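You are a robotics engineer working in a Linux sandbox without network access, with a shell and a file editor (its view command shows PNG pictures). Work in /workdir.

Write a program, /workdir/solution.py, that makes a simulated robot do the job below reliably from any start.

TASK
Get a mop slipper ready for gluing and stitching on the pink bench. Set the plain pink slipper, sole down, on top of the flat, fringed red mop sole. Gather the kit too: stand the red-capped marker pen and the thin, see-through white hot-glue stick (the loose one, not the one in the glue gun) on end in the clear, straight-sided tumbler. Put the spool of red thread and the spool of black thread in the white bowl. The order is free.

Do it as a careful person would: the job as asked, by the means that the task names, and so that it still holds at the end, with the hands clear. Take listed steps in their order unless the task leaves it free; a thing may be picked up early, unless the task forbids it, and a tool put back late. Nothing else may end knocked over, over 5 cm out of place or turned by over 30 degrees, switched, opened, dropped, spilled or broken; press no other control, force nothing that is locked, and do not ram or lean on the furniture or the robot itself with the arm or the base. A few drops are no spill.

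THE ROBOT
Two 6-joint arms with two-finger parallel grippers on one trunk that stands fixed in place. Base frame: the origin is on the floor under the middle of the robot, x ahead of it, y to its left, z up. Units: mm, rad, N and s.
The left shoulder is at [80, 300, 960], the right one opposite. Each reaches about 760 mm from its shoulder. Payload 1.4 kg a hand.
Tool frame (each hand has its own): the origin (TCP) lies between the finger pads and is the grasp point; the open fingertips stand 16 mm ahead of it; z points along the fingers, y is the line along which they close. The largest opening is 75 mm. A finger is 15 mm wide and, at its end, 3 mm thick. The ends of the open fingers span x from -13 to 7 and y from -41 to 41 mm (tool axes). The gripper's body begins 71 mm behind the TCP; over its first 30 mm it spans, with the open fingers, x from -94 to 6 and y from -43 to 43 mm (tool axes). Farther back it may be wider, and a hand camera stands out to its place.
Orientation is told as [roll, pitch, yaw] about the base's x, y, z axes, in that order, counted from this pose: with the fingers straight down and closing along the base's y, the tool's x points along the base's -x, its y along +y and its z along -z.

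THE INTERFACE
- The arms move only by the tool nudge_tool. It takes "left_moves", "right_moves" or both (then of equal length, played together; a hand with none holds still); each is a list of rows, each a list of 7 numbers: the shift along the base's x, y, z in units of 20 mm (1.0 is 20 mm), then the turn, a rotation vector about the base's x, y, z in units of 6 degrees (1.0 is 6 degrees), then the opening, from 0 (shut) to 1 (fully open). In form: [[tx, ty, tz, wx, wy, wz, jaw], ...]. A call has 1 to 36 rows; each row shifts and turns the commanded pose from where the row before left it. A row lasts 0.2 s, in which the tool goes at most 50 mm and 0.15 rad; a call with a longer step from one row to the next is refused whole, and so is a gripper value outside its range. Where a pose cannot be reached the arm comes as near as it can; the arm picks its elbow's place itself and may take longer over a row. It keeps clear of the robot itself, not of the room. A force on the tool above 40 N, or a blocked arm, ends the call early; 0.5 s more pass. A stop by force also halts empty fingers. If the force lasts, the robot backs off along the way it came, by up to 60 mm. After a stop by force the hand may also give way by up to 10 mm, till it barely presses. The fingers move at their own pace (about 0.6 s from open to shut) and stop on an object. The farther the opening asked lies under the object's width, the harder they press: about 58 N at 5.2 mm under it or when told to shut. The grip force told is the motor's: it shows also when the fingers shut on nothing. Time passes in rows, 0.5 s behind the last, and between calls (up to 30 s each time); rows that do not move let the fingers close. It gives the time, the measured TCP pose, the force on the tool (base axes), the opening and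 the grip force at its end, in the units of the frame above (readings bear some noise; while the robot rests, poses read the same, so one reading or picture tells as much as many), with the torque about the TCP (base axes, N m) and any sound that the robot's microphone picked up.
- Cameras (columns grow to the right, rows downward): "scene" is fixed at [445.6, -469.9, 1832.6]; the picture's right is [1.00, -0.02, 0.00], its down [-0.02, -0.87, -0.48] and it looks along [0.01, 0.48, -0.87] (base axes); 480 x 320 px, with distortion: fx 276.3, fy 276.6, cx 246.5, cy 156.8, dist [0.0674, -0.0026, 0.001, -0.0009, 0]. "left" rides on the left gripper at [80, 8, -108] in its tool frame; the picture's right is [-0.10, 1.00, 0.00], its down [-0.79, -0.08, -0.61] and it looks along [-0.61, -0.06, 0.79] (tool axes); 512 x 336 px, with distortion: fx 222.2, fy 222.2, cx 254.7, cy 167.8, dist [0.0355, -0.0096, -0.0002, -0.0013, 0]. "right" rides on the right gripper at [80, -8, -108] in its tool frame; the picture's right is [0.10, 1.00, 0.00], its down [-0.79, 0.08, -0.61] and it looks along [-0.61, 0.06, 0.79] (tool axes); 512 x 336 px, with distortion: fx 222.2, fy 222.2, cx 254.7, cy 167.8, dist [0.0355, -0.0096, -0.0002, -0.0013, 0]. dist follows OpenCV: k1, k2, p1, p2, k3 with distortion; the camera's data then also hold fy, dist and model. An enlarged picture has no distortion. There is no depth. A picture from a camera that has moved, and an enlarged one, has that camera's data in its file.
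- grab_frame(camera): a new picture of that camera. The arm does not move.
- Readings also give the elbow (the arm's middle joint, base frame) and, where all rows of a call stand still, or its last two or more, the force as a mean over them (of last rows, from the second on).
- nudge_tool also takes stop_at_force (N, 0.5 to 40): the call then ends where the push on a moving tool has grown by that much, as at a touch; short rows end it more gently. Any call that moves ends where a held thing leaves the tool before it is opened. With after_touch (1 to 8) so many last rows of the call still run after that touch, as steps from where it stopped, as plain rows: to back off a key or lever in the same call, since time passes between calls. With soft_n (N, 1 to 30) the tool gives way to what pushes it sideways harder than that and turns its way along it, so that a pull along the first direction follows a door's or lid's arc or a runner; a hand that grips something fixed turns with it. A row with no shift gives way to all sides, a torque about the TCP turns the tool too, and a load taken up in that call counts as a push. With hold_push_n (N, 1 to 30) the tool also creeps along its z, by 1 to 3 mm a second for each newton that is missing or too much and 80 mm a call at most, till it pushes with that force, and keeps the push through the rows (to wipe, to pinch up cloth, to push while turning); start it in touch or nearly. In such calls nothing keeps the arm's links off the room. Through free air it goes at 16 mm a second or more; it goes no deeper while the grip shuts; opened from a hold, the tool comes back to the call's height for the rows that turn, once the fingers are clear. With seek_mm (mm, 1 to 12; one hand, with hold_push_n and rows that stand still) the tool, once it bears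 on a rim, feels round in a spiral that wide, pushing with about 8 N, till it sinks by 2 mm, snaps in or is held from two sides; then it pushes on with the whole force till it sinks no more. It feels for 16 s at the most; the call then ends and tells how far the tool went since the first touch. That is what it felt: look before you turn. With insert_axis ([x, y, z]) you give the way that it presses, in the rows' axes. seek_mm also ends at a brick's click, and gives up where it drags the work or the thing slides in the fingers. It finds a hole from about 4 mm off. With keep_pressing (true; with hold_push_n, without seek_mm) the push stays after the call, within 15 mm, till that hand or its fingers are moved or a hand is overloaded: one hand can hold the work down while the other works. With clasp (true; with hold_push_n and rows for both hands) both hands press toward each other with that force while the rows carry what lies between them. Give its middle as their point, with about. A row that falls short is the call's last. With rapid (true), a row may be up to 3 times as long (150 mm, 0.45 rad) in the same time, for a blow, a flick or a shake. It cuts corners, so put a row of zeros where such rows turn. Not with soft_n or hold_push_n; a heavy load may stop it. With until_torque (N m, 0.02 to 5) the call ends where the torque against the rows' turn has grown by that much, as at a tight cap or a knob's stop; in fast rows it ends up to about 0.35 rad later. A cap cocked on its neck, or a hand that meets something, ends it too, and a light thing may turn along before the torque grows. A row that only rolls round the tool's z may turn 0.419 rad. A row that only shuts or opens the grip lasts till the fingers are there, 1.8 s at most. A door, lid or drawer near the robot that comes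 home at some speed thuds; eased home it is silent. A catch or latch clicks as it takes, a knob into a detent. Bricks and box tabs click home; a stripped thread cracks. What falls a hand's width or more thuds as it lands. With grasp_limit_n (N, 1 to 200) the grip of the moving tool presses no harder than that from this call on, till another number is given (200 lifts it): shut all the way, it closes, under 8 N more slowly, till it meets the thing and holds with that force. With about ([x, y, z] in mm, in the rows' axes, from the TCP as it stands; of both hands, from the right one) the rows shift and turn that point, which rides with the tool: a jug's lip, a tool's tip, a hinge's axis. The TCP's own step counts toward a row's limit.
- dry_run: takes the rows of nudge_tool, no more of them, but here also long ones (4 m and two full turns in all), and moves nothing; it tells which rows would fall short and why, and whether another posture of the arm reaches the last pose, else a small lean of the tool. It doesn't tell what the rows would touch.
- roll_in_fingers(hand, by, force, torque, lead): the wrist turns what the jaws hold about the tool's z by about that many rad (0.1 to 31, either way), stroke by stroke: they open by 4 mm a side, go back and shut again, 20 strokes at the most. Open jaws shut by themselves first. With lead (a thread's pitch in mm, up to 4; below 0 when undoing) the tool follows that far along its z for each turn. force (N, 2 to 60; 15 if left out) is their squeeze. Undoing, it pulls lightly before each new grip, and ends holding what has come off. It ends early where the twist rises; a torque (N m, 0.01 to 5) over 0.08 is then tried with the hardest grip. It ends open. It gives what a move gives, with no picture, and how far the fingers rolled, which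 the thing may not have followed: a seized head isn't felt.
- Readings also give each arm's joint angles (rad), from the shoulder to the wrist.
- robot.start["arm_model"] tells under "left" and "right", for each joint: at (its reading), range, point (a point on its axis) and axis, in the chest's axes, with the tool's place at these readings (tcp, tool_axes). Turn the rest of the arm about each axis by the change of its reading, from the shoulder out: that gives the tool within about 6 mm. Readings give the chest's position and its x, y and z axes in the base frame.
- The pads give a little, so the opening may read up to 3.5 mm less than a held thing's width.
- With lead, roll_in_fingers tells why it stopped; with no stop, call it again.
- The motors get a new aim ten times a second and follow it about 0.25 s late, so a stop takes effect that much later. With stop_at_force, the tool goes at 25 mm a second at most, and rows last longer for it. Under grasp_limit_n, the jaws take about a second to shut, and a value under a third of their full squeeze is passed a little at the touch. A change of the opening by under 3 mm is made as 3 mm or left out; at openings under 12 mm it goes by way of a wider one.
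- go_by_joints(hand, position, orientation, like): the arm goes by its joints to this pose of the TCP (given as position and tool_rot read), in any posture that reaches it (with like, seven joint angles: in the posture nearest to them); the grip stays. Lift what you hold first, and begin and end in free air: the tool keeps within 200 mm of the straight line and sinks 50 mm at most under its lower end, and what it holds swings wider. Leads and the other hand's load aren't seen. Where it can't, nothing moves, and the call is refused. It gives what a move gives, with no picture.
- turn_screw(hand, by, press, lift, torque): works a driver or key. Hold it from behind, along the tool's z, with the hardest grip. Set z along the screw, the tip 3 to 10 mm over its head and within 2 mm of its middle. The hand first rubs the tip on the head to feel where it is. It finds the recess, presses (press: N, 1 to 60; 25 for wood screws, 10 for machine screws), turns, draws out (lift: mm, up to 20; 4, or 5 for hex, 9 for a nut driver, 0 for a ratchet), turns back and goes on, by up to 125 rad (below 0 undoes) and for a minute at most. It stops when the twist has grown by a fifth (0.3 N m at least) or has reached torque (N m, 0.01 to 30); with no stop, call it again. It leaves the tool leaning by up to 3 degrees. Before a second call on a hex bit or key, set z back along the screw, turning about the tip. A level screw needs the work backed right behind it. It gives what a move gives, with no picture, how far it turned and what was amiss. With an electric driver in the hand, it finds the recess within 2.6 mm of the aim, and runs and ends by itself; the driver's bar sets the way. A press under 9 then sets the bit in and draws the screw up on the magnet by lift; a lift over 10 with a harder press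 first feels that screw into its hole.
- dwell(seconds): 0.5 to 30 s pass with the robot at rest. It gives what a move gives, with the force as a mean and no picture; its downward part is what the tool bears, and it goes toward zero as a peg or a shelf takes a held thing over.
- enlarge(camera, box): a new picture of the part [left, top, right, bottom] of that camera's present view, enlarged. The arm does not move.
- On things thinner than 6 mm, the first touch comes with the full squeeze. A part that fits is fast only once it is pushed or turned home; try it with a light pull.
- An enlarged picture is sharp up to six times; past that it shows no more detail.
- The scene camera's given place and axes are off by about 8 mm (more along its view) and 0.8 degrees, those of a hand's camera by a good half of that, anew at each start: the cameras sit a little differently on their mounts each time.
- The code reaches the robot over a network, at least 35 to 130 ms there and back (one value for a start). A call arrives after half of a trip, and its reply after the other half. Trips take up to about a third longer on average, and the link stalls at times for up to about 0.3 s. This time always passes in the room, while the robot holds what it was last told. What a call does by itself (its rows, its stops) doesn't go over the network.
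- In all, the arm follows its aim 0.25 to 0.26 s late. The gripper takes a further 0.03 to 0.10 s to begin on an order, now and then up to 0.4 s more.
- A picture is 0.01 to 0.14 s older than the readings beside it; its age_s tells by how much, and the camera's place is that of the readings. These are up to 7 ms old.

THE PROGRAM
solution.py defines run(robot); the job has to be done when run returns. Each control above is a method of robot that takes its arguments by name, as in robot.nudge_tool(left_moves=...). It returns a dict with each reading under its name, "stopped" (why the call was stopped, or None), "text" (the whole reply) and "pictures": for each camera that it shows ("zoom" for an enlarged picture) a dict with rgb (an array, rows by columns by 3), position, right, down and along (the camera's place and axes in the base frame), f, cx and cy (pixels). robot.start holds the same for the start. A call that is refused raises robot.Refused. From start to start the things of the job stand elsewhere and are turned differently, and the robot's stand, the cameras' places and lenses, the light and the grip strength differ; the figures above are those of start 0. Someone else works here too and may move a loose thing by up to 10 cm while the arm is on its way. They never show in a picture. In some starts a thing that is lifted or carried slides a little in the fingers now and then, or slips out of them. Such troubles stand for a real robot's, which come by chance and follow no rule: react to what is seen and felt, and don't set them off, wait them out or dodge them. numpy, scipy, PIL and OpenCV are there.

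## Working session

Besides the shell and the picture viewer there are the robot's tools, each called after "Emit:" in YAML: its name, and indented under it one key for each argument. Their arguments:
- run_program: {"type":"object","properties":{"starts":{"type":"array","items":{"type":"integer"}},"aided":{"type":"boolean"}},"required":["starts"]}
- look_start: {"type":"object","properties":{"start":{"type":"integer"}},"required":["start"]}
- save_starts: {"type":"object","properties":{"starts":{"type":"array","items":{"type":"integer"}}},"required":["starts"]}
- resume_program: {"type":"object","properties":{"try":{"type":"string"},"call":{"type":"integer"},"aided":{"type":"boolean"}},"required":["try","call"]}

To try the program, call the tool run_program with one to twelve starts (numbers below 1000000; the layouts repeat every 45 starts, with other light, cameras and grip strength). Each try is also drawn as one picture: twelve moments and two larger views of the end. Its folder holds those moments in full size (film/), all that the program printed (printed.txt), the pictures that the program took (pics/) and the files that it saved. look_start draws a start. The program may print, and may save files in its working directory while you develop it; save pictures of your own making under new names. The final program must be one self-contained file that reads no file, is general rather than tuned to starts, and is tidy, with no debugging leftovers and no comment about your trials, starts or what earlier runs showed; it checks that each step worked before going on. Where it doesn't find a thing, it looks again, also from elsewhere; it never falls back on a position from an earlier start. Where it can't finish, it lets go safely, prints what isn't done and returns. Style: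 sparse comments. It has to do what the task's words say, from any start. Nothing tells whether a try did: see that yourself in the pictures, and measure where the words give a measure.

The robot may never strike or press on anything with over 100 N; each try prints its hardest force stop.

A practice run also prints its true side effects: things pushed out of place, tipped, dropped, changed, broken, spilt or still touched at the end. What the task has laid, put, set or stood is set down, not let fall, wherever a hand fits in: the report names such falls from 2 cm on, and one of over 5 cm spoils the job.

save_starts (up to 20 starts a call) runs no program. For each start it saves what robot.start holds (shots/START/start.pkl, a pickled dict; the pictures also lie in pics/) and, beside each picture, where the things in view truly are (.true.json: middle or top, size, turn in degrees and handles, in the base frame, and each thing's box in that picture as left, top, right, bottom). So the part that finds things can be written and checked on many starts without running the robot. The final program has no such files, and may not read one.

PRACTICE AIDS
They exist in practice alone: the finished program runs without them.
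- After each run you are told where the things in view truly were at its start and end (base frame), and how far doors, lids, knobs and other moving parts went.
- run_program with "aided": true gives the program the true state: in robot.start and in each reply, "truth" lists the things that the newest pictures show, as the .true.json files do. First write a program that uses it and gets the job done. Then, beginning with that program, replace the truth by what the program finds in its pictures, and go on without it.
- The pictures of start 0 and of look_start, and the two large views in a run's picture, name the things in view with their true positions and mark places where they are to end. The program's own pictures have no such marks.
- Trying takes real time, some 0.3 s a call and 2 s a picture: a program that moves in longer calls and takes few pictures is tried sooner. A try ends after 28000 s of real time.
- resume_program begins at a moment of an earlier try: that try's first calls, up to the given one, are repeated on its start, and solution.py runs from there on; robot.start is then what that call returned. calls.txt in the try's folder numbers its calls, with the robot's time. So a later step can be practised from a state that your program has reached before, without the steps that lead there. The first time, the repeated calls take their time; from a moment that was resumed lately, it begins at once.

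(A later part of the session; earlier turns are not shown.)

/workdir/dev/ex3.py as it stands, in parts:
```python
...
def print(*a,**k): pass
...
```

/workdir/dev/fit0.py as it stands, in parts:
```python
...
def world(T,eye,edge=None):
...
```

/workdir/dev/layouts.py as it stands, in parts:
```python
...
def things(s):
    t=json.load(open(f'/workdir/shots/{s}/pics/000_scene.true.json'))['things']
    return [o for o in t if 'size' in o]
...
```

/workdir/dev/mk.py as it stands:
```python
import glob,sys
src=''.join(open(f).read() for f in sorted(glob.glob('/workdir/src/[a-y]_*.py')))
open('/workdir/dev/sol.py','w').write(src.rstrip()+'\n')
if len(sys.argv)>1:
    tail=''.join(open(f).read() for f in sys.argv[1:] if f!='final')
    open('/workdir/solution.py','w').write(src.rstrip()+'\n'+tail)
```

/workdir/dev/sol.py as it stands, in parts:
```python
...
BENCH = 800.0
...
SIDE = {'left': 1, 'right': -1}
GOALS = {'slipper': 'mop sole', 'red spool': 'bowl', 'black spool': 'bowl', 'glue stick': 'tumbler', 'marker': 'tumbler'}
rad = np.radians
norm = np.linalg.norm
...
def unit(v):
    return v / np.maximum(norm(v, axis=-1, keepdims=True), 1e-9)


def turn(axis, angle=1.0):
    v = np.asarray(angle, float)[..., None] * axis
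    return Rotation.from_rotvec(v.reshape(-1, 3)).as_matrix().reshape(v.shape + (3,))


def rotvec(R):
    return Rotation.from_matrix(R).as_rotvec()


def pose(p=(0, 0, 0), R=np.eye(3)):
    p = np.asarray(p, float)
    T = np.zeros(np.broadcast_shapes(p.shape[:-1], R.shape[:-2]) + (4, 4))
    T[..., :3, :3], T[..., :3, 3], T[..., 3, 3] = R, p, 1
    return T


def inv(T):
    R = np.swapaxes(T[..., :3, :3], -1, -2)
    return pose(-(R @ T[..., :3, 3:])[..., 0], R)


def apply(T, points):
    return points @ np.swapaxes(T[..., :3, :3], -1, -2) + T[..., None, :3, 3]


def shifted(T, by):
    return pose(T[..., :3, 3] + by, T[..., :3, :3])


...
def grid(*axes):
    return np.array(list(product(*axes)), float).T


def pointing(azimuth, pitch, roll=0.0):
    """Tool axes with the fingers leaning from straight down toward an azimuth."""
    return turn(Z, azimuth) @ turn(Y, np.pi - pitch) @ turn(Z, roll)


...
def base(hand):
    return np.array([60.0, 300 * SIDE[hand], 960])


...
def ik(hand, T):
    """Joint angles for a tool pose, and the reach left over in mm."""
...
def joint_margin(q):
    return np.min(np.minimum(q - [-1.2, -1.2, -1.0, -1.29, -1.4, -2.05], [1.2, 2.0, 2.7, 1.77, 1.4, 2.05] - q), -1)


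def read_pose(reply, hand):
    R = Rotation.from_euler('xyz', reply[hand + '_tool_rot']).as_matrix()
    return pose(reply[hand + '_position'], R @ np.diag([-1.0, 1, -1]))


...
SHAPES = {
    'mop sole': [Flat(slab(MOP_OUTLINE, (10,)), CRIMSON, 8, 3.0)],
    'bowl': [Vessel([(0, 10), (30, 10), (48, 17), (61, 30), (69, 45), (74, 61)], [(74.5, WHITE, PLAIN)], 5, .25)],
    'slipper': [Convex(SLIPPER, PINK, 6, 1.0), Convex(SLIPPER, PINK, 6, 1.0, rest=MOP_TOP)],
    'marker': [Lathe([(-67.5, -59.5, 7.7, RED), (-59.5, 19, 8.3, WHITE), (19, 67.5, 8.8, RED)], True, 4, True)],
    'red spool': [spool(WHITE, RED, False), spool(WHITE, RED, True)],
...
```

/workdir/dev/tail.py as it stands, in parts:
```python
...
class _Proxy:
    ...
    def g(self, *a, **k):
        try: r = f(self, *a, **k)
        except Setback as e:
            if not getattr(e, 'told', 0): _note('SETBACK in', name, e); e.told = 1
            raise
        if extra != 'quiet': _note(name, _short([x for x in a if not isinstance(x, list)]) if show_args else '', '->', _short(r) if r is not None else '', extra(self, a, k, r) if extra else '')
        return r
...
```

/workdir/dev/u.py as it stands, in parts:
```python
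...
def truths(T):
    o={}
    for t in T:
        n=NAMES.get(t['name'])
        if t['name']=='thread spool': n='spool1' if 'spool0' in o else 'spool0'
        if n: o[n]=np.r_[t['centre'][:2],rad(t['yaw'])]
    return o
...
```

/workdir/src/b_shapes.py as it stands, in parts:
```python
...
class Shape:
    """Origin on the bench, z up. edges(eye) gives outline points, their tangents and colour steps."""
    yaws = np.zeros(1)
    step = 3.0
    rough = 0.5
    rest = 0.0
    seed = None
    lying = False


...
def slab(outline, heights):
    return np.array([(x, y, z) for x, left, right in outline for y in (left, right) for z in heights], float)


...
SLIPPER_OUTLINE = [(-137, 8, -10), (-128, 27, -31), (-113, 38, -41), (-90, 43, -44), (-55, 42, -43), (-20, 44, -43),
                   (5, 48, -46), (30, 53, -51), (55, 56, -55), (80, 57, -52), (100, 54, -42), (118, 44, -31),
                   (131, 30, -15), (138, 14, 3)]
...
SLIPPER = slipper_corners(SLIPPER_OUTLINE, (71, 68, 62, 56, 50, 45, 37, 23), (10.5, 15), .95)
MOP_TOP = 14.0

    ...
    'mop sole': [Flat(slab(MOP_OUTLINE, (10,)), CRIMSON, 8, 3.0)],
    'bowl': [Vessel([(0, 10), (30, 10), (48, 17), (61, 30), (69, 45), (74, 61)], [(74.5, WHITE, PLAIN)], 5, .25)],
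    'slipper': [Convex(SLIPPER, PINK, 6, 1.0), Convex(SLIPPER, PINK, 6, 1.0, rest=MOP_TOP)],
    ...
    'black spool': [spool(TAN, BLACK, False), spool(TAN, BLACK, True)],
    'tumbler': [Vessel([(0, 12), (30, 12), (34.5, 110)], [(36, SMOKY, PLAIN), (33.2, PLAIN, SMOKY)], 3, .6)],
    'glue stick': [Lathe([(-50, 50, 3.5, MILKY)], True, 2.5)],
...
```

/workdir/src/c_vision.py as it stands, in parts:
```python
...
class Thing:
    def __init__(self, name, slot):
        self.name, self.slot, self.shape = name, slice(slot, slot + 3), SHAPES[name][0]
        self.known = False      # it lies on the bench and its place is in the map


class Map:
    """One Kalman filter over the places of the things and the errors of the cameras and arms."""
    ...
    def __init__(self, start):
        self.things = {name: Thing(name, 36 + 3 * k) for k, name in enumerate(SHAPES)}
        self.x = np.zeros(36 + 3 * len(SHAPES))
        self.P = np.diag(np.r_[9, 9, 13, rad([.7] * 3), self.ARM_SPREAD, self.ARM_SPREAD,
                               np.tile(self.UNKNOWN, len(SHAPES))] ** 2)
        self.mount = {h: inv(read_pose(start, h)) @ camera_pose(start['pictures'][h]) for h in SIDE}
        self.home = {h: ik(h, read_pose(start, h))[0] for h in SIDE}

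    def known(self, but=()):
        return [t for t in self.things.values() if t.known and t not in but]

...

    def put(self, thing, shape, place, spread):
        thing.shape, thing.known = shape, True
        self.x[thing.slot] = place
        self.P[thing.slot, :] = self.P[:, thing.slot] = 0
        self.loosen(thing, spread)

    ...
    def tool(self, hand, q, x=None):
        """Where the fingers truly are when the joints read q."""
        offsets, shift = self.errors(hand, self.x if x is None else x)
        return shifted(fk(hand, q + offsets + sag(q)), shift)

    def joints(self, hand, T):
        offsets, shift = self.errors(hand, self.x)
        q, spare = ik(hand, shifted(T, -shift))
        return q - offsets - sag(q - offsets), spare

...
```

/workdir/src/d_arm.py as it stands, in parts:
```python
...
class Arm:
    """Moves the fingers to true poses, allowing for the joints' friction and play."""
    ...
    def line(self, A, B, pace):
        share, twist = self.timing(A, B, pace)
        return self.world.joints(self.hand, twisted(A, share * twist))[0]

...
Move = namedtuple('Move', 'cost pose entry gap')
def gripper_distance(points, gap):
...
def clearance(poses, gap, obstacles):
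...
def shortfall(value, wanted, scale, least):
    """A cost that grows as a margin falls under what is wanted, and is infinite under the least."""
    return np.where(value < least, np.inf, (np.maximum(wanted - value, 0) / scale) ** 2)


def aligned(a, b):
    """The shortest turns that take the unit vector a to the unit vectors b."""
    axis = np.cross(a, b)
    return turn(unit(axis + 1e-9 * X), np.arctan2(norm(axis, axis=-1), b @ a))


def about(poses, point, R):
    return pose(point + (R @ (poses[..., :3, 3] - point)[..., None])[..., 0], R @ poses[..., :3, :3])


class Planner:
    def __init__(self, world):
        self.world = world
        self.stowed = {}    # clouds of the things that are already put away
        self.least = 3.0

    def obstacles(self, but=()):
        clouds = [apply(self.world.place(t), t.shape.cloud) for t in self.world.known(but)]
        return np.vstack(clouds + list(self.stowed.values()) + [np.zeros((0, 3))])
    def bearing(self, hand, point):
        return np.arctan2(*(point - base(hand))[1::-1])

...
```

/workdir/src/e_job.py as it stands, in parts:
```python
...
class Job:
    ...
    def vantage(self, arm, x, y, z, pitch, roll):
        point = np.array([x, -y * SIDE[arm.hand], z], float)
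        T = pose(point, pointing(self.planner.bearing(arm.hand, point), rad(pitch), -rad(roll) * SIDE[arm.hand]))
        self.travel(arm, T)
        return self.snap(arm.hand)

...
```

```bash
cd /workdir && cat dev/q1.py && python3 - <<'E'
s=open('src/d_arm.py').read()
head=s[:s.index("class Planner:")]
new='''def bearing(hand, point):
    return np.arctan2(*(point - base(hand))[1::-1])


class Planner:
    """Chooses poses of the fingers that the arm can reach with the gripper clear of everything."""

    def __init__(self, world):
        self.world = world
        self.least = 3.0

    def obstacles(self, but=()):
        clouds = [apply(self.world.place(t), t.shape.cloud) for t in self.world.known(but)]
        return np.vstack(clouds + [self.world.contents(t) for t in self.world.known(but)] + [np.zeros((0, 3))])

    def strain(self, hand, poses):
        q, spare = self.world.joints(hand, poses)
        return shortfall(spare, 14, 9, .3) + shortfall(joint_margin(q), .15, .1, .015)

    def raised(self, hand, T, height):
        """The pose above T, leant outward as far as the arm needs to get there."""
        T = shifted(T, height * Z)
        lean = rad(np.arange(0, 70, 2))
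        poses = about(T, T[:3, 3], turn(turn(Z, bearing(hand, T[:3, 3])) @ -Y, lean))
        return poses[np.argmin(np.minimum(self.strain(hand, poses), 1e3) + 25 * lean)]

    def ranked(self, hand, poses, cost, gaps, obstacles, count=1, way=Z, lifts=(0, 22, 50)):
        """The cheapest poses that can be reached, and left along `way`, with the gripper clear."""
        cost = cost + self.strain(hand, poses)
        way = np.broadcast_to(way, (len(poses), 3))
        order = np.argsort(cost)[:np.isfinite(cost).sum()]
        moves = []
        for part in np.array_split(order, len(order) // 150 + 1):
            if not len(part) or (len(moves) >= count and moves[count - 1][0] < cost[part[0]]):
                break
            for gap in gaps:
                k, clear = part, np.full(len(part), np.inf)
                for lift in lifts:
                    clear = np.minimum(clear, clearance(shifted(poses[k], lift * way[k]), gap, obstacles))
                    k, clear = k[clear >= self.least], clear[clear >= self.least]
                moves += [(c, i, gap) for c, i in zip(cost[k] + shortfall(clear, 12, 3.5, 0), k)]
            moves.sort()
        return [Move(c, poses[i], way[i], gap) for c, i, gap in moves[:count]]

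    def grasps(self, arm, thing, count, ends=(0,)):
        """Ways to take a thing; a pen is taken at one of `ends`, in mm from its middle."""
        shape, place = thing.shape, self.world.place(thing)
        obstacles = self.obstacles()
        if isinstance(shape, Lathe) and not shape.lying:
            swing, pitch, roll, height, depth = grid(
                rad(np.r_[-120:-30:15, -30:31:10, 45:121:15]), rad(np.r_[-12:48:6, 48:78:3]),
                rad([0, -16, 16, -30, 30, -43, 43, -55, 55]), (28, 36), (4, 9, 13))
            R = pointing(bearing(arm.hand, place[:3, 3]) + swing, pitch, roll)
            poses = pose(place[:3, 3] + height[:, None] * Z - depth[:, None] * R[:, :, 2], R)
            cost = .5 * swing ** 2 + (pitch - .35) ** 2 + 14 * roll ** 2 + .3 * (height > 30) + ((depth - 4) / 3.5) ** 2
            cost = cost + shortfall(height + (16 - depth) * R[:, 2, 2] - 34 * np.abs(R[:, 2, 1]), 10, 3, 5)
            gaps = (64, 48)
        else:
            if isinstance(shape, Convex):
                # The slipper has upright sides only at the back of its vamp.
                middle, tips, gaps = shape.rest + 40, shape.rest + 33, (75,)
                ends, tilts, skews = (-14, -3), (0, -6, 6), (0, -8, 8)
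                obstacles = self.obstacles([thing])
            else:
                middle, tips, gaps = shape.radius, max(0, .45 * (shape.radius - 4)), 2 * shape.radius + np.array([28, 15])
                tilts, skews = np.array([0, -.5, .5, -1, 1]) * min(1.7 * shape.radius, 14), (0,)
            flip, pitch, tilt, skew, end = grid((0, np.pi), rad(np.arange(-36, 62, 4)), rad(tilts), rad(skews), ends)
            R = turn(X, tilt) @ pointing(flip + skew, pitch)
            anchor = np.c_[7 * np.clip(pitch / rad(30), -1, 1), 0 * pitch, 16 + 0 * pitch]
            height = tips + 7 * np.abs(np.sin(pitch)) - anchor[:, 0] * np.sin(pitch) + 8 * np.abs(tilt)
            point = np.c_[end, (middle - height) * np.tan(tilt), height]
            poses = place @ pose(point - (R @ anchor[..., None])[..., 0], R)
            cost = 1.5 * pitch ** 2 + 1.5 * (tilt / np.max(rad(tilts))) ** 2 + 200 * skew ** 2
            if isinstance(shape, Convex):
                own = gripper_distance(apply(inv(poses), apply(place, shape.cloud)), 400).min(1)
                cost = cost + shortfall(own, 8, 4, -3) + (end - ends[0]) / 3
        if norm(arm.tool[:3, 3] - place[:3, 3]) < 190:
            cost = cost + np.minimum(6 * norm(rotvec(poses[:, :3, :3] @ arm.tool[:3, :3].T), axis=1), 1.5)
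        return self.ranked(arm.hand, poses, cost, gaps, obstacles, count)

    def into_tumbler(self, hand, thing, grip):
        shape, tumbler = thing.shape, self.world.things['tumbler']
        centre, (floor, rim) = self.world.place(tumbler)[:3, 3], tumbler.shape.profile[1:]
        axis = grip[:3, 0]
        middle = apply(grip, shape.radius * Z)[0]
        axis = axis * np.sign(axis @ middle)
        foot = middle + shape.half * axis
        facing = bearing(hand, centre)
        lean, toward, spin = np.c_[grid((0,), (0,), rad(np.arange(0, 360, 12))),
                                   grid(rad([7, 14, 20]), rad(np.arange(0, 360, 45)), rad(np.arange(0, 360, 12)))]
        up = turn(Z, facing + toward) @ turn(Y, lean) @ Z
        R = aligned(Z, up) @ turn(Z, spin) @ aligned(axis, -Z)
        # The first pen keeps to one side, and the second to the side away from it.
        inside = self.world.contents(tumbler)
        side = unit(centre[:2] - inside[:, :2].mean(0)) if len(inside) else (turn(Z, facing) @ -Y)[:2]
        poses, costs, ways = [], [], []
        for offset, drop in product((9, 4, 0), (1, 7, 13, 18, 28, 38)):
            run = (rim[1] - floor[1] - drop) * up[:, :2] / up[:, 2:]
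            low = offset * side - run / 2
            room = np.minimum(floor[0] - norm(low, axis=1), rim[0] - 2 - norm(low + run, axis=1)) - shape.radius
            point = centre + np.c_[low, floor[1] + drop + shape.radius * np.sin(lean)]
            poses.append(pose(point - R @ foot, R))
            costs.append(shortfall(room, 12, 3.5, 3) + 8 * lean ** 2 + (drop / 15) ** 3 + (9 - offset) / 9)
            ways.append(up)
        poses, costs, ways = map(np.concatenate, (poses, costs, ways))
        costs = costs + self.strain(hand, shifted(poses, (rim[1] + 15) * ways))
        return self.ranked(hand, poses, costs, (2 * shape.radius + 13,), self.obstacles([thing]), 1, ways, (0, 30))

    def into_bowl(self, hand, thing, grip):
        bowl = self.world.things['bowl']
        centre = self.world.place(bowl)[:3, 3]
        facing = bearing(hand, centre)
        swing, pitch, roll, toward, out = grid(rad([-90, -65, -40, -20, 0, 20, 40, 65, 90]), rad(np.arange(0, 78, 5.5)),
                                               rad([0, -22, 22, -44, 44]), rad(np.arange(0, 360, 45)), (17, 28, 40))
        R = pointing(facing + swing, pitch, roll)
        cloud = apply(grip, thing.shape.cloud[::5])
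        spot = out[:, None] * (turn(Z, facing + toward) @ X)
        body = (cloud - cloud.mean(0)) @ np.swapaxes(R, 1, 2) + spot[:, None]
        spot[:, 2] = (np.interp(norm(body[..., :2], axis=2), *bowl.shape.profile.T) - body[..., 2]).max(1)
        poses = pose(centre + spot - R @ cloud.mean(0), R)
        tilt = np.arccos(np.minimum(np.abs((R @ grip[:3, :3] @ thing.shape.frame[:3, 2])[:, 2]), 1))
        cost = .3 * swing ** 2 + roll ** 2 + np.minimum(30 * tilt ** 2, 2) + tilt + ((out - 17) / 12) ** 2
        inside = self.world.contents(bowl)
        if len(inside):
            apart = cKDTree(inside[:, :2]).query((centre + spot)[:, :2])[0] - thing.shape.radius
            cost = cost + shortfall(apart, 5, 3, -99)
        else:
            cost = cost + .5 * (1 - np.cos(toward))
        drops = np.array([1, 10, 20, 32])
        poses = shifted(poses, drops[:, None, None] * Z).reshape(-1, 4, 4)
        cost = (cost + (drops[:, None] / 7) ** 2).ravel()
        return self.ranked(hand, poses, cost, (2 * thing.shape.radius + 10,), self.obstacles([thing]))

    def onto_mop(self, hand, thing, grip):
        place = self.world.place(self.world.things['mop sole'])
        flip, skew, tilt, pull = grid((0, np.pi), rad([0, -3, 3, -6, 6, -10, 10]), rad(np.arange(0, 19, 2)),
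                                      (0, 6, 13, 21))
        facing = turn(Z, bearing(hand, place[:3, 3]))
        R = turn(facing @ -Y, tilt) @ place[:3, :3] @ turn(Z, flip + skew)
        lowest = (R @ slab(SLIPPER_OUTLINE, (thing.shape.rest,)).T)[:, 2].min(1)
        point = place[:3, 3] - pull[:, None] * (facing @ X) + (MOP_TOP + 1 - lowest)[:, None] * Z
        cost = 2 * (flip > 0) + (skew / rad(4)) ** 2 + (tilt / rad(4)) ** 2 + (pull / 5) ** 2
        return self.ranked(hand, pose(point, R) @ inv(grip), cost, (75,), self.obstacles([thing]))

    def onto_bench(self, hand, thing, grip, count=1):
        """Ways to set a held thing on a free part of the bench, where it is easy to take again."""
        x, y, yaw = grid(self.world.front + np.arange(0, 200, 25), np.arange(-450, 460, 25), rad(np.arange(0, 360, 30)))
        places = pose(np.c_[x, y, BENCH + 1 - thing.shape.rest + 0 * x], turn(Z, yaw))
        cloud = thing.shape.cloud[::len(thing.shape.cloud) // 25]
        points = apply(places, cloud)[..., :2]
        obstacles = self.obstacles([thing])
        room = cKDTree(obstacles[:, :2]).query(points)[0].min(1)
        goal = self.world.x[self.world.things[GOALS[thing.name]].slot]
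        cost = (shortfall(room, 60, 15, 20) + shortfall(points[..., 0].min(1) - self.world.front, 10, 15, -25)
                + np.hypot(x - self.world.x[thing.slot][0], y - self.world.x[thing.slot][1]) / 150
                + np.hypot(x - goal[0], y - goal[1]) / 150)
        gap = min(2 * thing.shape.radius + 15, Arm.WIDEST)
        return self.ranked(hand, places @ inv(grip), cost, (gap,), obstacles, count)

    def setting(self, hand, thing, grip):
        """The best way to set a held thing in its place, or None."""
        way = {'bowl': self.into_bowl, 'tumbler': self.into_tumbler, 'mop sole': self.onto_mop}[GOALS[thing.name]]
        return next(iter(way(hand, thing, grip)), None)

    def taking(self, arm, thing):
        """The grasp that is best for both taking a thing and setting it in its place, or None."""
        if GOALS[thing.name] == 'tumbler':
            end = thing.shape.half - 1.4 * thing.shape.radius - 4
            grasps = self.grasps(arm, thing, 14, (-end,)) + self.grasps(arm, thing, 14, (end,))
        else:
            grasps = self.grasps(arm, thing, 3 if GOALS[thing.name] == 'bowl' else 40)
        best = None
        for grasp in sorted(grasps, key=lambda g: g.cost):
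            if best and grasp.cost >= best.cost:
                break
            setting = self.setting(arm.hand, thing, inv(grasp.pose) @ self.world.place(thing))
            if setting and (not best or grasp.cost + setting.cost < best.cost):
                best = grasp._replace(cost=grasp.cost + setting.cost)
        return best

    def route(self, arm, goal):
        """Joint path to a pose: up, across above everything, and down."""
        obstacles = self.obstacles()
        best = None
        for height in np.arange(0, 220, 20):
            level = min(arm.tool[2, 3], goal[2, 3]) + height
            A, B = (self.raised(arm.hand, T, level - T[2, 3]) if level > T[2, 3] + 5 else T for T in (arm.tool, goal))
            poses = self.world.tool(arm.hand, arm.swing(A, B, 20))
            clear = clearance(poses, arm.gap, obstacles)
            if arm.held:
                # What is held may pivot between the pads on the way.
                cloud = apply(pose(R=turn(Y, rad([-11, 0, 11]))) @ arm.grip, arm.held.shape.cloud[::3])
                load = apply(poses, cloud.reshape(-1, 3))
                clear = np.minimum(clear, load[..., 2].min(1) - BENCH)
                if len(obstacles):
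                    clear = np.minimum(clear, cKDTree(obstacles).query(load, distance_upper_bound=40)[0].min(1) - 4)
            away = np.minimum(*(norm(poses[:, :3, 3] - T[:3, 3], axis=1) for T in (arm.tool, goal)))
            margin = (clear - np.minimum(3 + .3 * away, 16 if arm.held else 28)).min()
            if best is None or margin > best[0] + 1:
                best = (margin, np.vstack([arm.line(arm.tool, A, 22), arm.swing(A, B, 36), arm.line(B, goal, 22)]))
            if margin > 0:
                break
        return best[1]


'''
open('src/d_arm.py','w').write(head+new)
s=open('src/c_vision.py').read()
s=s.replace('''        self.known = False      # it lies on the bench and its place is in the map
''','''        self.known = False      # it lies in the open and its place is in the map
        self.stowed = None      # its pose in the bowl or the tumbler, from the middle of that vessel
''')
s=s.replace('''    def put(self, thing, shape, place, spread):
        thing.shape, thing.known = shape, True
''','''    def contents(self, vessel):
        clouds = [apply(t.stowed, t.shape.cloud) for t in self.things.values()
                  if t.stowed is not None and GOALS[t.name] == vessel.name]
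        return np.vstack(clouds + [np.zeros((0, 3))]) + self.place(vessel)[:3, 3]

    def put(self, thing, shape, place, spread):
        thing.shape, thing.known, thing.stowed = shape, True, None
        self.front = min(self.front, place[0])
''')
s=s.replace('''        self.home = {h: ik(h, read_pose(start, h))[0] for h in SIDE}
''','''        self.home = {h: ik(h, read_pose(start, h))[0] for h in SIDE}
        self.front = np.inf     # the bench reaches at least this near to the robot
''')
open('src/c_vision.py','w').write(s)
s=open('src/b_shapes.py').read()
s=s.replace("MOP_TOP = 14.0","MOP_TOP = 15.0").replace("    rest = 0.0\n    seed","    rest = 0.0\n    radius = 45.0\n    seed").replace("[(0, 10), (30, 10), (48, 17), (61, 30)","[(0, 8), (30, 8), (48, 16), (61, 30)").replace("[(0, 12), (30, 12), (34.5, 110)]","[(0, 10), (30, 10), (34.5, 110)]")
open('src/b_shapes.py','w').write(s)
E
sed -i 's/self.planner.bearing(/bearing(/' src/e_job.py; python3 dev/mk.py
```

```text
from u import *
from layouts import things
class FR:
    def __init__(s,d): s.start=d
def setup(s):
    d=pickle.load(open(f'/workdir/shots/{s}/start.pkl','rb'));m=Map(d);tr=truths(things(s))
    tr['red spool'],tr['black spool']=tr['spool0'],tr['spool1']
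    for n,t in m.things.items(): m.put(t,SHAPES[n][0],tr[n],1)
    return m,Planner(m),{h:Arm(FR(d),h,m) for h in SIDE}
def desc(h,m,T):
    q=m.joints(h,T)[0];return 'p%d r%d'%(np.degrees(np.arccos(-T[2,2])),np.degrees(q[5]))
if __name__=='__main__':
  for s in map(int,sys.argv[1:]) if len(sys.argv)>1 else range(45):
    m,pl,arms=setup(s);o='%2d'%s;t0=time.time()
    for n in GOALS:
        t=m.things[n];h='left' if n=='slipper' else 'right'
        g=pl.taking(arms[h],t)
        if g is None and n!='slipper' and pl.taking(arms['left'],t): h='left';g=pl.taking(arms[h],t)
        if g is None: o+=' | %s NONE(%d)'%(n[:3],len(pl.grasps(arms[h],t,3)));continue
        grip=inv(g.pose)@m.place(t);p=pl.setting(h,t,grip)
        o+=' | %s%s %.0f+%.0f %s>%s'%(n[:2],'L'*(h=='left' and n!='slipper'),g.cost-p.cost,p.cost,desc(h,m,g.pose),desc(h,m,p.pose).split()[0])
        t.known=False
        if 'spool' in n: pl.stowed[n]=apply(p.pose@grip,t.shape.cloud)
    print(o,'%.0fs'%(time.time()-t0),flush=True)
```

```bash
cd /workdir && python3 - <<'E'
s=open('src/d_arm.py').read()
old=s[s.index("    def onto_bench("):s.index("    def setting(")]
new='''    def onto_bench(self, hand, thing, grip):
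        """The best way to set a held thing on a free part of the bench where it is easy to take again, or None."""
        x, y, yaw = grid(self.world.front + np.arange(0, 220, 25), np.arange(-450, 460, 25), rad(np.arange(0, 360, 20)))
        places = pose(np.c_[x, y, BENCH + 1 - thing.shape.rest + 0 * x], turn(Z, yaw))
        points = apply(places, thing.shape.cloud[::len(thing.shape.cloud) // 25])[..., :2]
        obstacles = self.obstacles([thing])
        room = cKDTree(obstacles[:, :2]).query(points)[0].min(1)
        goal = self.world.things[GOALS[thing.name]]
        out = places[:, :2, 3] - base('left' if self.world.x[goal.slot][1] > 0 else 'right')[:2]
        askew = np.sin(yaw - np.arctan2(out[:, 1], out[:, 0])) * (len(thing.shape.yaws) > 1)
        cost = (shortfall(room, 70, 18, 15) + shortfall(points[..., 0].min(1) - self.world.front, 15, 15, -25)
                + shortfall(-norm(out, axis=1), -540, 50, -9e3) + 4 * askew ** 2
                + norm(places[:, :2, 3] - self.world.x[thing.slot][:2], axis=1) / 150)
        gap = min(2 * thing.shape.radius + 15, Arm.WIDEST)
        return next(iter(self.ranked(hand, places @ inv(grip), cost, (gap,), obstacles)), None)

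'''
s=s.replace(old,new)
old=s[s.index("    def taking("):s.index("    def route(")]
new='''    def taking(self, arm, thing, aside=False):
        """The grasp that is best for both taking a thing and setting it in its place (or aside), or None."""
        if GOALS[thing.name] == 'tumbler':
            end = thing.shape.half - 1.4 * thing.shape.radius - 4
            grasps = [g for share in ((-1, -.5, 0, .5, 1) if aside else (-1, 1))
                      for g in self.grasps(arm, thing, 2 if aside else 14, (share * end,))]
        else:
            grasps = self.grasps(arm, thing, 3 if aside or GOALS[thing.name] == 'bowl' else 40)
        best = None
        for grasp in sorted(grasps, key=lambda g: g.cost):
            if best and grasp.cost >= best.cost:
                break
            grip = inv(grasp.pose) @ self.world.place(thing)
            setting = (self.onto_bench if aside else self.setting)(arm.hand, thing, grip)
            if setting and (not best or grasp.cost + setting.cost < best.cost):
                best = grasp._replace(cost=grasp.cost + setting.cost)
        return best

    def choose(self, arms, things):
        """The next (arm, thing, aside): the first easy one, else the least hard; None if nothing can be done."""
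        options = []
        for aside in (False, True):
            for thing in things:
                for arm in sorted(arms, key=lambda a: -SIDE[a.hand] * self.world.x[thing.slot][1]):
                    move = self.taking(arm, thing, aside)
                    if move and move.cost < 8 and not aside:
                        return arm, thing, aside
                    if move:
                        options.append((move.cost + 14 * aside + 5 * thing.tries * (1 + aside), arm, thing, aside))
            if options and min(o[0] for o in options) < 16:
                break
        return min(options, key=lambda o: o[0])[1:] if options else None

'''
s=s.replace(old,new)
open('src/d_arm.py','w').write(s)
s=open('src/c_vision.py').read()
s=s.replace('''from the middle of that vessel
''','''from the middle of that vessel
        self.done = False
        self.tries = 0
''')
open('src/c_vision.py','w').write(s)
E
python3 dev/mk.py
cat > dev/q1.py <<'E'
from u import *
from layouts import things
from multiprocessing import Pool
class FR:
    def __init__(s,d): s.start=d
def setup(s):
    d=pickle.load(open(f'/workdir/shots/{s}/start.pkl','rb'));m=Map(d);tr=truths(things(s))
    tr['red spool'],tr['black spool']=tr['spool0'],tr['spool1']
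    for n,t in m.things.items(): m.put(t,SHAPES[n][0],tr[n],1)
    return m,Planner(m),{h:Arm(FR(d),h,m) for h in SIDE}
def desc(h,m,T):
    q=m.joints(h,T)[0];return 'p%dr%d'%(np.degrees(np.arccos(-T[2,2])),np.degrees(q[5]))
def sim(s,move=None):
    cv2.setNumThreads(1)
    m,pl,arms=setup(s);o='%2d'%s;t0=time.time()
    if move: move(m)
    todo=[m.things[n] for n in GOALS]
    for _ in range(9):
        if not todo: break
        c=pl.choose(arms.values(),todo)
        if not c and pl.least>1: pl.least=.5; o+=' RELAX'; continue
        if not c: break
        arm,t,aside=c;h=arm.hand;n=t.name;t.tries+=1
        g=pl.taking(arm,t,aside);grip=inv(g.pose)@m.place(t);p=(pl.onto_bench if aside else pl.setting)(h,t,grip);T=p.pose@grip
        if g.cost>=8 or aside: o+=' | %s%s%s %.0f+%.0f %s>%s'%('ASIDE '*aside,n[:2],'L'*(h=='left' and n!='slipper'),g.cost-p.cost,p.cost,desc(h,m,g.pose),desc(h,m,p.pose))
        else: o+=' '+n[0]+'L'*(h=='left' and n!='slipper')
        if aside or n=='slipper': m.put(t,SHAPES[n][-1] if not aside else t.shape,(*T[:2,3],np.arctan2(T[1,0],T[0,0])),1)
        else: t.known=False;t.stowed=shifted(T,-m.place(m.things[GOALS[n]])[:3,3])
        if not aside: todo.remove(t)
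    return o+(' FAIL %s'%[t.name for t in todo] if todo else '')+' %.0fs'%(time.time()-t0)
if __name__=='__main__':
    for o in Pool(2).imap(sim,list(map(int,sys.argv[1:])) or range(45)): print(o,flush=True)
E
export OMP_NUM_THREADS=1 OPENBLAS_NUM_THREADS=1; time python3 dev/q1.py
```

```text
 0 s r b g m 5s
 1 s r b g m 4s
 2 s r b g m 5s
 3 s r b m RELAX | ASIDE gl 11+1 p32r87>p32r1 | gl 0+14 p23r0>p101r-18 5s
 4 s b m | ASIDE gl 0+1 p3r12>p3r0 | gl 0+10 p20r0>p95r-23 RELAX | re 17+2 p59r6>p49r0 9s
 5 s b m | re 9+3 p59r-2>p33r0 | ASIDE gl 0+1 p3r22>p4r-6 | gl 1+12 p20r-5>p103r-18 14s
 6 s r b m | ASIDE gl 0+1 p20r0>p20r-22 | gl 0+14 p23r-21>p101r-17 9s
 7 s r b g m 5s
 8 s r b g m 4s
 9 s bL g m | re 6+6 p59r-15>p54r0 8s
10 s r b g m 3s
11 s r bL g m 8s
12 s b g m | re 8+4 p63r-29>p38r19 9s
13 s r b g m 5s
14 s r b g m 4s
15 s r b g m 4s
16 s b g m RELAX FAIL ['red spool'] 7s
17 s r b g m 5s
18 s b g m RELAX FAIL ['red spool'] 5s
19 s r b g m 3s
20 s r b m | gl 2+10 p36r31>p60r-94 6s
21 s r b g m 6s
22 s r b g m 4s
23 s r b m | gl 0+11 p31r25>p56r-107 5s
24 s r b m | gl 2+8 p8r-30>p101r-15 6s
25 s r b m | gl 1+9 p40r13>p53r-108 4s
26 s r b g m 4s
27 s r b m | gl 0+14 p24r-2>p101r-18 4s
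28 s r b g m 5s
29 s r b m | gl 2+8 p8r87>p88r2 5s
30 s r b g m 7s
31 s r b g m 4s
32 s r b g m 5s
33 s r b g m 6s
34 s b g m | re 7+3 p59r-15>p44r0 5s
35 s r b g m 5s
36 s r b g m 3s
37 s r b g m 4s
38 s r g m | bl 7+2 p51r39>p38r0 7s
39 s b g m RELAX | reL 31+3 p72r-57>p33r-38 7s
40 s r b m | gl 2+9 p20r-8>p98r-18 5s
41 s b g m | re 10+3 p59r-19>p38r0 9s
42 s r b g m 4s
43 s r b g m 4s
44 s r b g m 6s
real	2m6.735s
user	4m3.119s
sys	0m3.779s
```

```bash
cd /workdir; ls; ls dev src; wc -l src/*; cat src/a_geom.py src/b_shapes.py
```

```text
dev
pics
runs
shots
solution.py
src
start0
dev:
a.png
chk.py
core0.py
ex1.py
ex2.py
ex3.py
ex4.py
exp_grasp.py
exp_sag.py
fit0.py
fused.pkl
g1.py
g2.py
g3.py
h1.py
hand.pkl
hand2.pkl
l2.py
lay.png
lay2.png
layouts.py
m0.png
m18.png
m27.png
m36.png
m9.png
mk.py
mont.py
n.sh
p1.py
p2.py
p3.py
p4.py
p5.py
q1.py
q2.py
rp.py
rp2.py
s.py
scenecal.pkl
scenecal2.pkl
sol.py
t1.py
t2.py
t3.py
t4.py
t5.py
t6.py
t7.py
tail.py
tile.py
tips.py
u.py
v.py
v1.py
v2.py
v3.py
v4.py
views.pkl
vis0.py

src:
a_geom.py
b_shapes.py
c_vision.py
d_arm.py
e_job.py
  123 src/a_geom.py
  175 src/b_shapes.py
  404 src/c_vision.py
  351 src/d_arm.py
  219 src/e_job.py
 1272 total
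"""Sets the slipper on the mop sole, the spools in the bowl, and the marker and glue stick in the tumbler."""
from collections import namedtuple
from functools import lru_cache
from itertools import product

import cv2
import numpy as np
from scipy.spatial import cKDTree
from scipy.spatial.transform import Rotation

BENCH = 800.0
X, Y, Z = np.eye(3)
SIDE = {'left': 1, 'right': -1}
GOALS = {'slipper': 'mop sole', 'red spool': 'bowl', 'black spool': 'bowl', 'glue stick': 'tumbler', 'marker': 'tumbler'}
rad = np.radians
norm = np.linalg.norm


# ---------------------------------------------------------------- geometry and kinematics

def unit(v):
    return v / np.maximum(norm(v, axis=-1, keepdims=True), 1e-9)


def turn(axis, angle=1.0):
    v = np.asarray(angle, float)[..., None] * axis
    return Rotation.from_rotvec(v.reshape(-1, 3)).as_matrix().reshape(v.shape + (3,))


def rotvec(R):
    return Rotation.from_matrix(R).as_rotvec()


def pose(p=(0, 0, 0), R=np.eye(3)):
    p = np.asarray(p, float)
    T = np.zeros(np.broadcast_shapes(p.shape[:-1], R.shape[:-2]) + (4, 4))
    T[..., :3, :3], T[..., :3, 3], T[..., 3, 3] = R, p, 1
    return T


def inv(T):
    R = np.swapaxes(T[..., :3, :3], -1, -2)
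    return pose(-(R @ T[..., :3, 3:])[..., 0], R)


def apply(T, points):
    return points @ np.swapaxes(T[..., :3, :3], -1, -2) + T[..., None, :3, 3]


def shifted(T, by):
    return pose(T[..., :3, 3] + by, T[..., :3, :3])


def twisted(T, twist):
    return pose(T[..., :3, 3] + twist[..., :3], turn(twist[..., 3:]) @ T[..., :3, :3])


def twist_between(A, B):
    return np.r_[B[:3, 3] - A[:3, 3], rotvec(B[:3, :3] @ A[:3, :3].T)]


def grid(*axes):
    return np.array(list(product(*axes)), float).T


def pointing(azimuth, pitch, roll=0.0):
    """Tool axes with the fingers leaning from straight down toward an azimuth."""
    return turn(Z, azimuth) @ turn(Y, np.pi - pitch) @ turn(Z, roll)


UPPER, FORE, LINK = 264.0, 252.3, 73.8
WRIST = np.array([-43.3, 0, -166.7])


def base(hand):
    return np.array([60.0, 300 * SIDE[hand], 960])


def skeleton(hand, q):
    """Shoulder, elbow and the two wrist joints for joint angles q."""
    slope = np.cumsum(q[..., 1:4], -1)
    out = 20 + np.cumsum(np.sin(slope) * [UPPER, FORE, LINK], -1)
    up = np.cumsum(np.cos(slope) * [UPPER, FORE, LINK], -1)
    return base(hand) + np.stack([out * np.cos(q[..., :1]), out * np.sin(q[..., :1]), up], -1)


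def fk(hand, q):
    R = turn(Z, q[..., 0]) @ turn(Y, q[..., 1:4].sum(-1)) @ turn(X, q[..., 4]) @ turn(Z, q[..., 5])
    return pose(skeleton(hand, q)[..., 2, :] - R @ WRIST, R)


def ik(hand, T):
    """Joint angles for a tool pose, and the reach left over in mm."""
    W = T[..., :3, 3] + T[..., :3, :3] @ WRIST - base(hand)
    azimuth = np.arctan2(W[..., 1], W[..., 0])
    M = turn(Z, -azimuth) @ T[..., :3, :3]
    slope = np.arctan2(M[..., 0, 2], M[..., 2, 2]) % (2 * np.pi)
    out = np.hypot(W[..., 0], W[..., 1]) - 20 - LINK * np.sin(slope)
    up = W[..., 2] - LINK * np.cos(slope)
    span = np.hypot(out, up)
    bend = np.arccos(np.clip((span ** 2 - UPPER ** 2 - FORE ** 2) / (2 * UPPER * FORE), -1, 1))
    shoulder = np.arctan2(out, up) - np.arctan2(FORE * np.sin(bend), UPPER + FORE * np.cos(bend))
    q = np.stack([azimuth, shoulder, bend, slope - shoulder - bend, -np.arcsin(np.clip(M[..., 1, 2], -1, 1)),
                  np.arctan2(M[..., 1, 0], M[..., 1, 1])], -1)
    return q, UPPER + FORE - span


def sag(q):
    """How far the links bend under their own weight, as joint angles."""
    upper, hand, none = q[..., 1], q[..., 1:4].sum(-1), 0 * q[..., 0]
    return rad(np.stack([none, .28 * np.sin(upper) + .06 * np.sin(hand), none, .42 * np.sin(hand),
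                         .55 * np.cos(hand) * np.sin(q[..., 4]), none], -1))


def joint_margin(q):
    return np.min(np.minimum(q - [-1.2, -1.2, -1.0, -1.29, -1.4, -2.05], [1.2, 2.0, 2.7, 1.77, 1.4, 2.05] - q), -1)


def read_pose(reply, hand):
    R = Rotation.from_euler('xyz', reply[hand + '_tool_rot']).as_matrix()
    return pose(reply[hand + '_position'], R @ np.diag([-1.0, 1, -1]))


# ---------------------------------------------------------------- shapes

# Colours as multiples of the bench's own.
PLAIN, WHITE, RED, BLACK = (1, 1, 1), (.96, 1.34, 1.48), (.62, .24, .24), (.2, .18, .18)
TAN, MILKY, PINK, CRIMSON = (.79, .89, .71), (.87, 1.0, 1.01), (.98, 1.2, 1.38), (.9, .28, .56)
SMOKY = (.45, .45, .45)


@lru_cache(None)
def contrast(a, b):
    """Channel weights that give 1 for the step from colour b to a, and little for shading."""
    a, b = np.array(a, float), np.array(b, float)
    w = np.linalg.solve(.04 * np.eye(3) + np.outer(a, a) + np.outer(b, b), a - b)
    return w / (w @ (a - b))


def rings(profile, spacing=7.0):
    """Points on the surface that an (r, z) profile sweeps round the z axis."""
    profile = np.array(profile, float)
    points = []
    for a, b in zip(profile, profile[1:]):
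        for r, z in np.linspace(a, b, int(norm(b - a) / spacing) + 2):
            angle = np.linspace(0, 2 * np.pi, int(2 * np.pi * r / spacing) + 6, endpoint=False)
            points.append(np.c_[r * np.cos(angle), r * np.sin(angle), angle * 0 + z])
    return np.unique(np.vstack(points).round(3), axis=0)


def arc(z, r, middle, half, left, right):
    n = max(3, int(2 * half * r / 5))
    angle = middle + half * ((np.arange(n) + .5) * 2 / n - 1)
    out = np.c_[np.cos(angle), np.sin(angle), np.zeros(n)]
    return r * out + z * Z, np.cross(Z, out), np.tile(contrast(left, right), (n, 1))


class Shape:
    """Origin on the bench, z up. edges(eye) gives outline points, their tangents and colour steps."""
    yaws = np.zeros(1)
    step = 3.0
    rough = 0.5
    rest = 0.0
    radius = 45.0
    seed = None
    lying = False


class Lathe(Shape):
    """Sections (from, to, radius, colour) on one axis, standing along z or lying along x."""

    def __init__(self, sections, lying=False, step=3.0, both_ways=False):
        self.sections, self.lying, self.step = sections, lying, step
        self.radius = max(s[2] for s in sections)
        self.half = sections[-1][1]
        self.frame = pose(self.radius * Z, turn(Y, np.pi / 2)) if lying else pose(self.half * Z)
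        profile = [(0, -self.half)] + [(r, z) for a, b, r, _ in sections for z in (a, b)] + [(0, self.half)]
        self.cloud = apply(self.frame, rings(profile))
        if lying:
            span = 2 * np.pi if both_ways else np.pi
            self.yaws = np.linspace(0, span, int(span * self.half / step / 1.3) + 6, endpoint=False)
            self.seed = (self.radius, next(c for a, b, r, c in sections if b > 0))

    def edges(self, eye):
        eye = apply(inv(self.frame), eye)[0]
        toward, far = np.arctan2(eye[1], eye[0]), np.hypot(eye[0], eye[1])
        parts = []
        for a, b, r, colour in self.sections:
            n = int((b - a) / 6)
            for side in (1, -1):
                angle = toward + side * np.arccos(min(r / far, .99))
                along = np.linspace(a + 2.5, b - 2.5, n)[:, None] * Z
                parts.append((along + r * np.array([np.cos(angle), np.sin(angle), 0]),
                              np.tile(side * Z, (n, 1)), np.tile(contrast(colour, PLAIN), (n, 1))))
        for (_, z, r0, below), (_, _, r1, above) in zip(self.sections, self.sections[1:]):
            if below != above:
                parts.append(arc(z, max(r0, r1) if (eye[2] > z) == (r1 > r0) else min(r0, r1), toward, 1.1,
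                                 above, below))
        for sign, (_, _, r, colour) in ((-1, self.sections[0]), (1, self.sections[-1])):
            facing = sign * eye[2] > self.half
            colours = (colour, PLAIN) if facing == (sign > 0) else (PLAIN, colour)
            parts.append(arc(sign * self.half, r, toward + np.pi * facing, 1.45, *colours))
        points, tangents, weights = map(np.vstack, zip(*parts))
        # The contact shadow swallows the lowest edges of anything opaque.
        shown = (apply(self.frame, points)[:, 2] > 5.5) | (self.sections[0][3] == MILKY)
        for a, b, r, _ in self.sections:
            for z in (a, b):
                t = (z - points[:, 2]) / (eye[2] - points[:, 2] + 1e-6)
                crossing = points[:, :2] + t[:, None] * (eye - points)[:, :2]
                shown &= (t < 1e-4) | (t > 1) | (norm(crossing, axis=1) > r - .05)
        return apply(self.frame, points[shown]), tangents[shown] @ self.frame[:3, :3].T, weights[shown]


class Vessel(Shape):
    """An open vessel, seen by its rim: circles (radius, colour inside, colour outside)."""

    def __init__(self, profile, circles, step, steepness):
        self.profile, self.step, self.steepness = np.array(profile, float), step, steepness
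        self.radius, self.height = self.profile[-1]
        self.cloud = rings(profile)
        parts = [arc(self.height, r, 0, np.pi, inside, outside) for r, inside, outside in circles]
        self.rim = tuple(map(np.vstack, zip(*parts)))

    def edges(self, eye):
        steep = eye[2] - self.height > self.steepness * norm(eye[:2])
        return self.rim if steep else tuple(part[:0] for part in self.rim)


class Convex(Shape):
    """A nearly convex thing, seen by the hull of its corners."""
    yaws = rad(np.arange(0, 360, 6))

    def __init__(self, corners, colour, step, rough, rest=0.0):
        self.step, self.rough, self.rest = step, rough, rest
        self.cloud = corners + rest * Z
        self.weight = contrast(colour, PLAIN)
        self.seed = (rest + corners[:, 2].max() * .7, colour)

    def ring(self, eye):
        flat = (self.cloud - eye)[:, :2] / np.maximum(eye[2] - self.cloud[:, 2:], 5)
        return self.cloud[cv2.convexHull(np.float32(flat * 1000), returnPoints=False)[:, 0]]

    def edges(self, eye):
        start = self.ring(eye)
        side = np.roll(start, -1, 0) - start
        length = norm(side, axis=1)
        count = np.where(length < 45, np.round(length / 10), 0).astype(int)
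        k = np.repeat(np.arange(len(start)), count)
        share = (np.arange(len(k)) - (np.cumsum(count) - count)[k] + .5) / count[k]
        return start[k] + share[:, None] * side[k], unit(side[k]), np.tile(self.weight, (len(k), 1))


class Flat(Convex):
    def ring(self, eye):
        return np.vstack([self.cloud[1::2], self.cloud[-2::-2]])


def slab(outline, heights):
    return np.array([(x, y, z) for x, left, right in outline for y in (left, right) for z in heights], float)


def slipper_corners(outline, crown, sole, boxy):
    """The sole, and over its front the arches of the vamp: crown holds their heights."""
    angle = np.linspace(0, np.pi, 13)[1:-1]
    across, up = np.sign(np.cos(angle)) * np.abs(np.cos(angle)) ** boxy, np.sin(angle) ** boxy
    arches = []
    for k, ((x, left, right), top) in enumerate(zip(outline[5:], crown)):
        arches.append(np.c_[x - 17 * up * (k == 0), (left + right) / 2 + ((left - right) / 2 - 3) * across,
                            sole[1] + (top - sole[1]) * up])
    return np.vstack([slab(outline, sole)] + arches)


# Outlines as (x, left edge, right edge), the toe toward +x.
SLIPPER_OUTLINE = [(-137, 8, -10), (-128, 27, -31), (-113, 38, -41), (-90, 43, -44), (-55, 42, -43), (-20, 44, -43),
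                   (5, 48, -46), (30, 53, -51), (55, 56, -55), (80, 57, -52), (100, 54, -42), (118, 44, -31),
                   (131, 30, -15), (138, 14, 3)]
MOP_OUTLINE = [(-159, 14, -14), (-147, 40, -40), (-128, 56, -57), (-100, 66, -63), (-60, 63, -62), (-20, 63, -63),
               (20, 71, -71), (55, 77, -77), (85, 77, -76), (115, 67, -63), (143, 46, -44), (160, 22, -9)]
SLIPPER = slipper_corners(SLIPPER_OUTLINE, (71, 68, 62, 56, 50, 45, 37, 23), (10.5, 15), .95)
MOP_TOP = 15.0


def spool(flange, thread, lying):
    return Lathe([(-21.5, -17.5, 14, flange), (-17.5, 17.5, 12.5, thread), (17.5, 21.5, 14, flange)], lying)


SHAPES = {
    'mop sole': [Flat(slab(MOP_OUTLINE, (10,)), CRIMSON, 8, 3.0)],
    'bowl': [Vessel([(0, 8), (30, 8), (48, 16), (61, 30), (69, 45), (74, 61)], [(74.5, WHITE, PLAIN)], 5, .25)],
    'slipper': [Convex(SLIPPER, PINK, 6, 1.0), Convex(SLIPPER, PINK, 6, 1.0, rest=MOP_TOP)],
    'marker': [Lathe([(-67.5, -59.5, 7.7, RED), (-59.5, 19, 8.3, WHITE), (19, 67.5, 8.8, RED)], True, 4, True)],
    'red spool': [spool(WHITE, RED, False), spool(WHITE, RED, True)],
    'black spool': [spool(TAN, BLACK, False), spool(TAN, BLACK, True)],
    'tumbler': [Vessel([(0, 10), (30, 10), (34.5, 110)], [(36, SMOKY, PLAIN), (33.2, PLAIN, SMOKY)], 3, .6)],
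    'glue stick': [Lathe([(-50, 50, 3.5, MILKY)], True, 2.5)],
}
```

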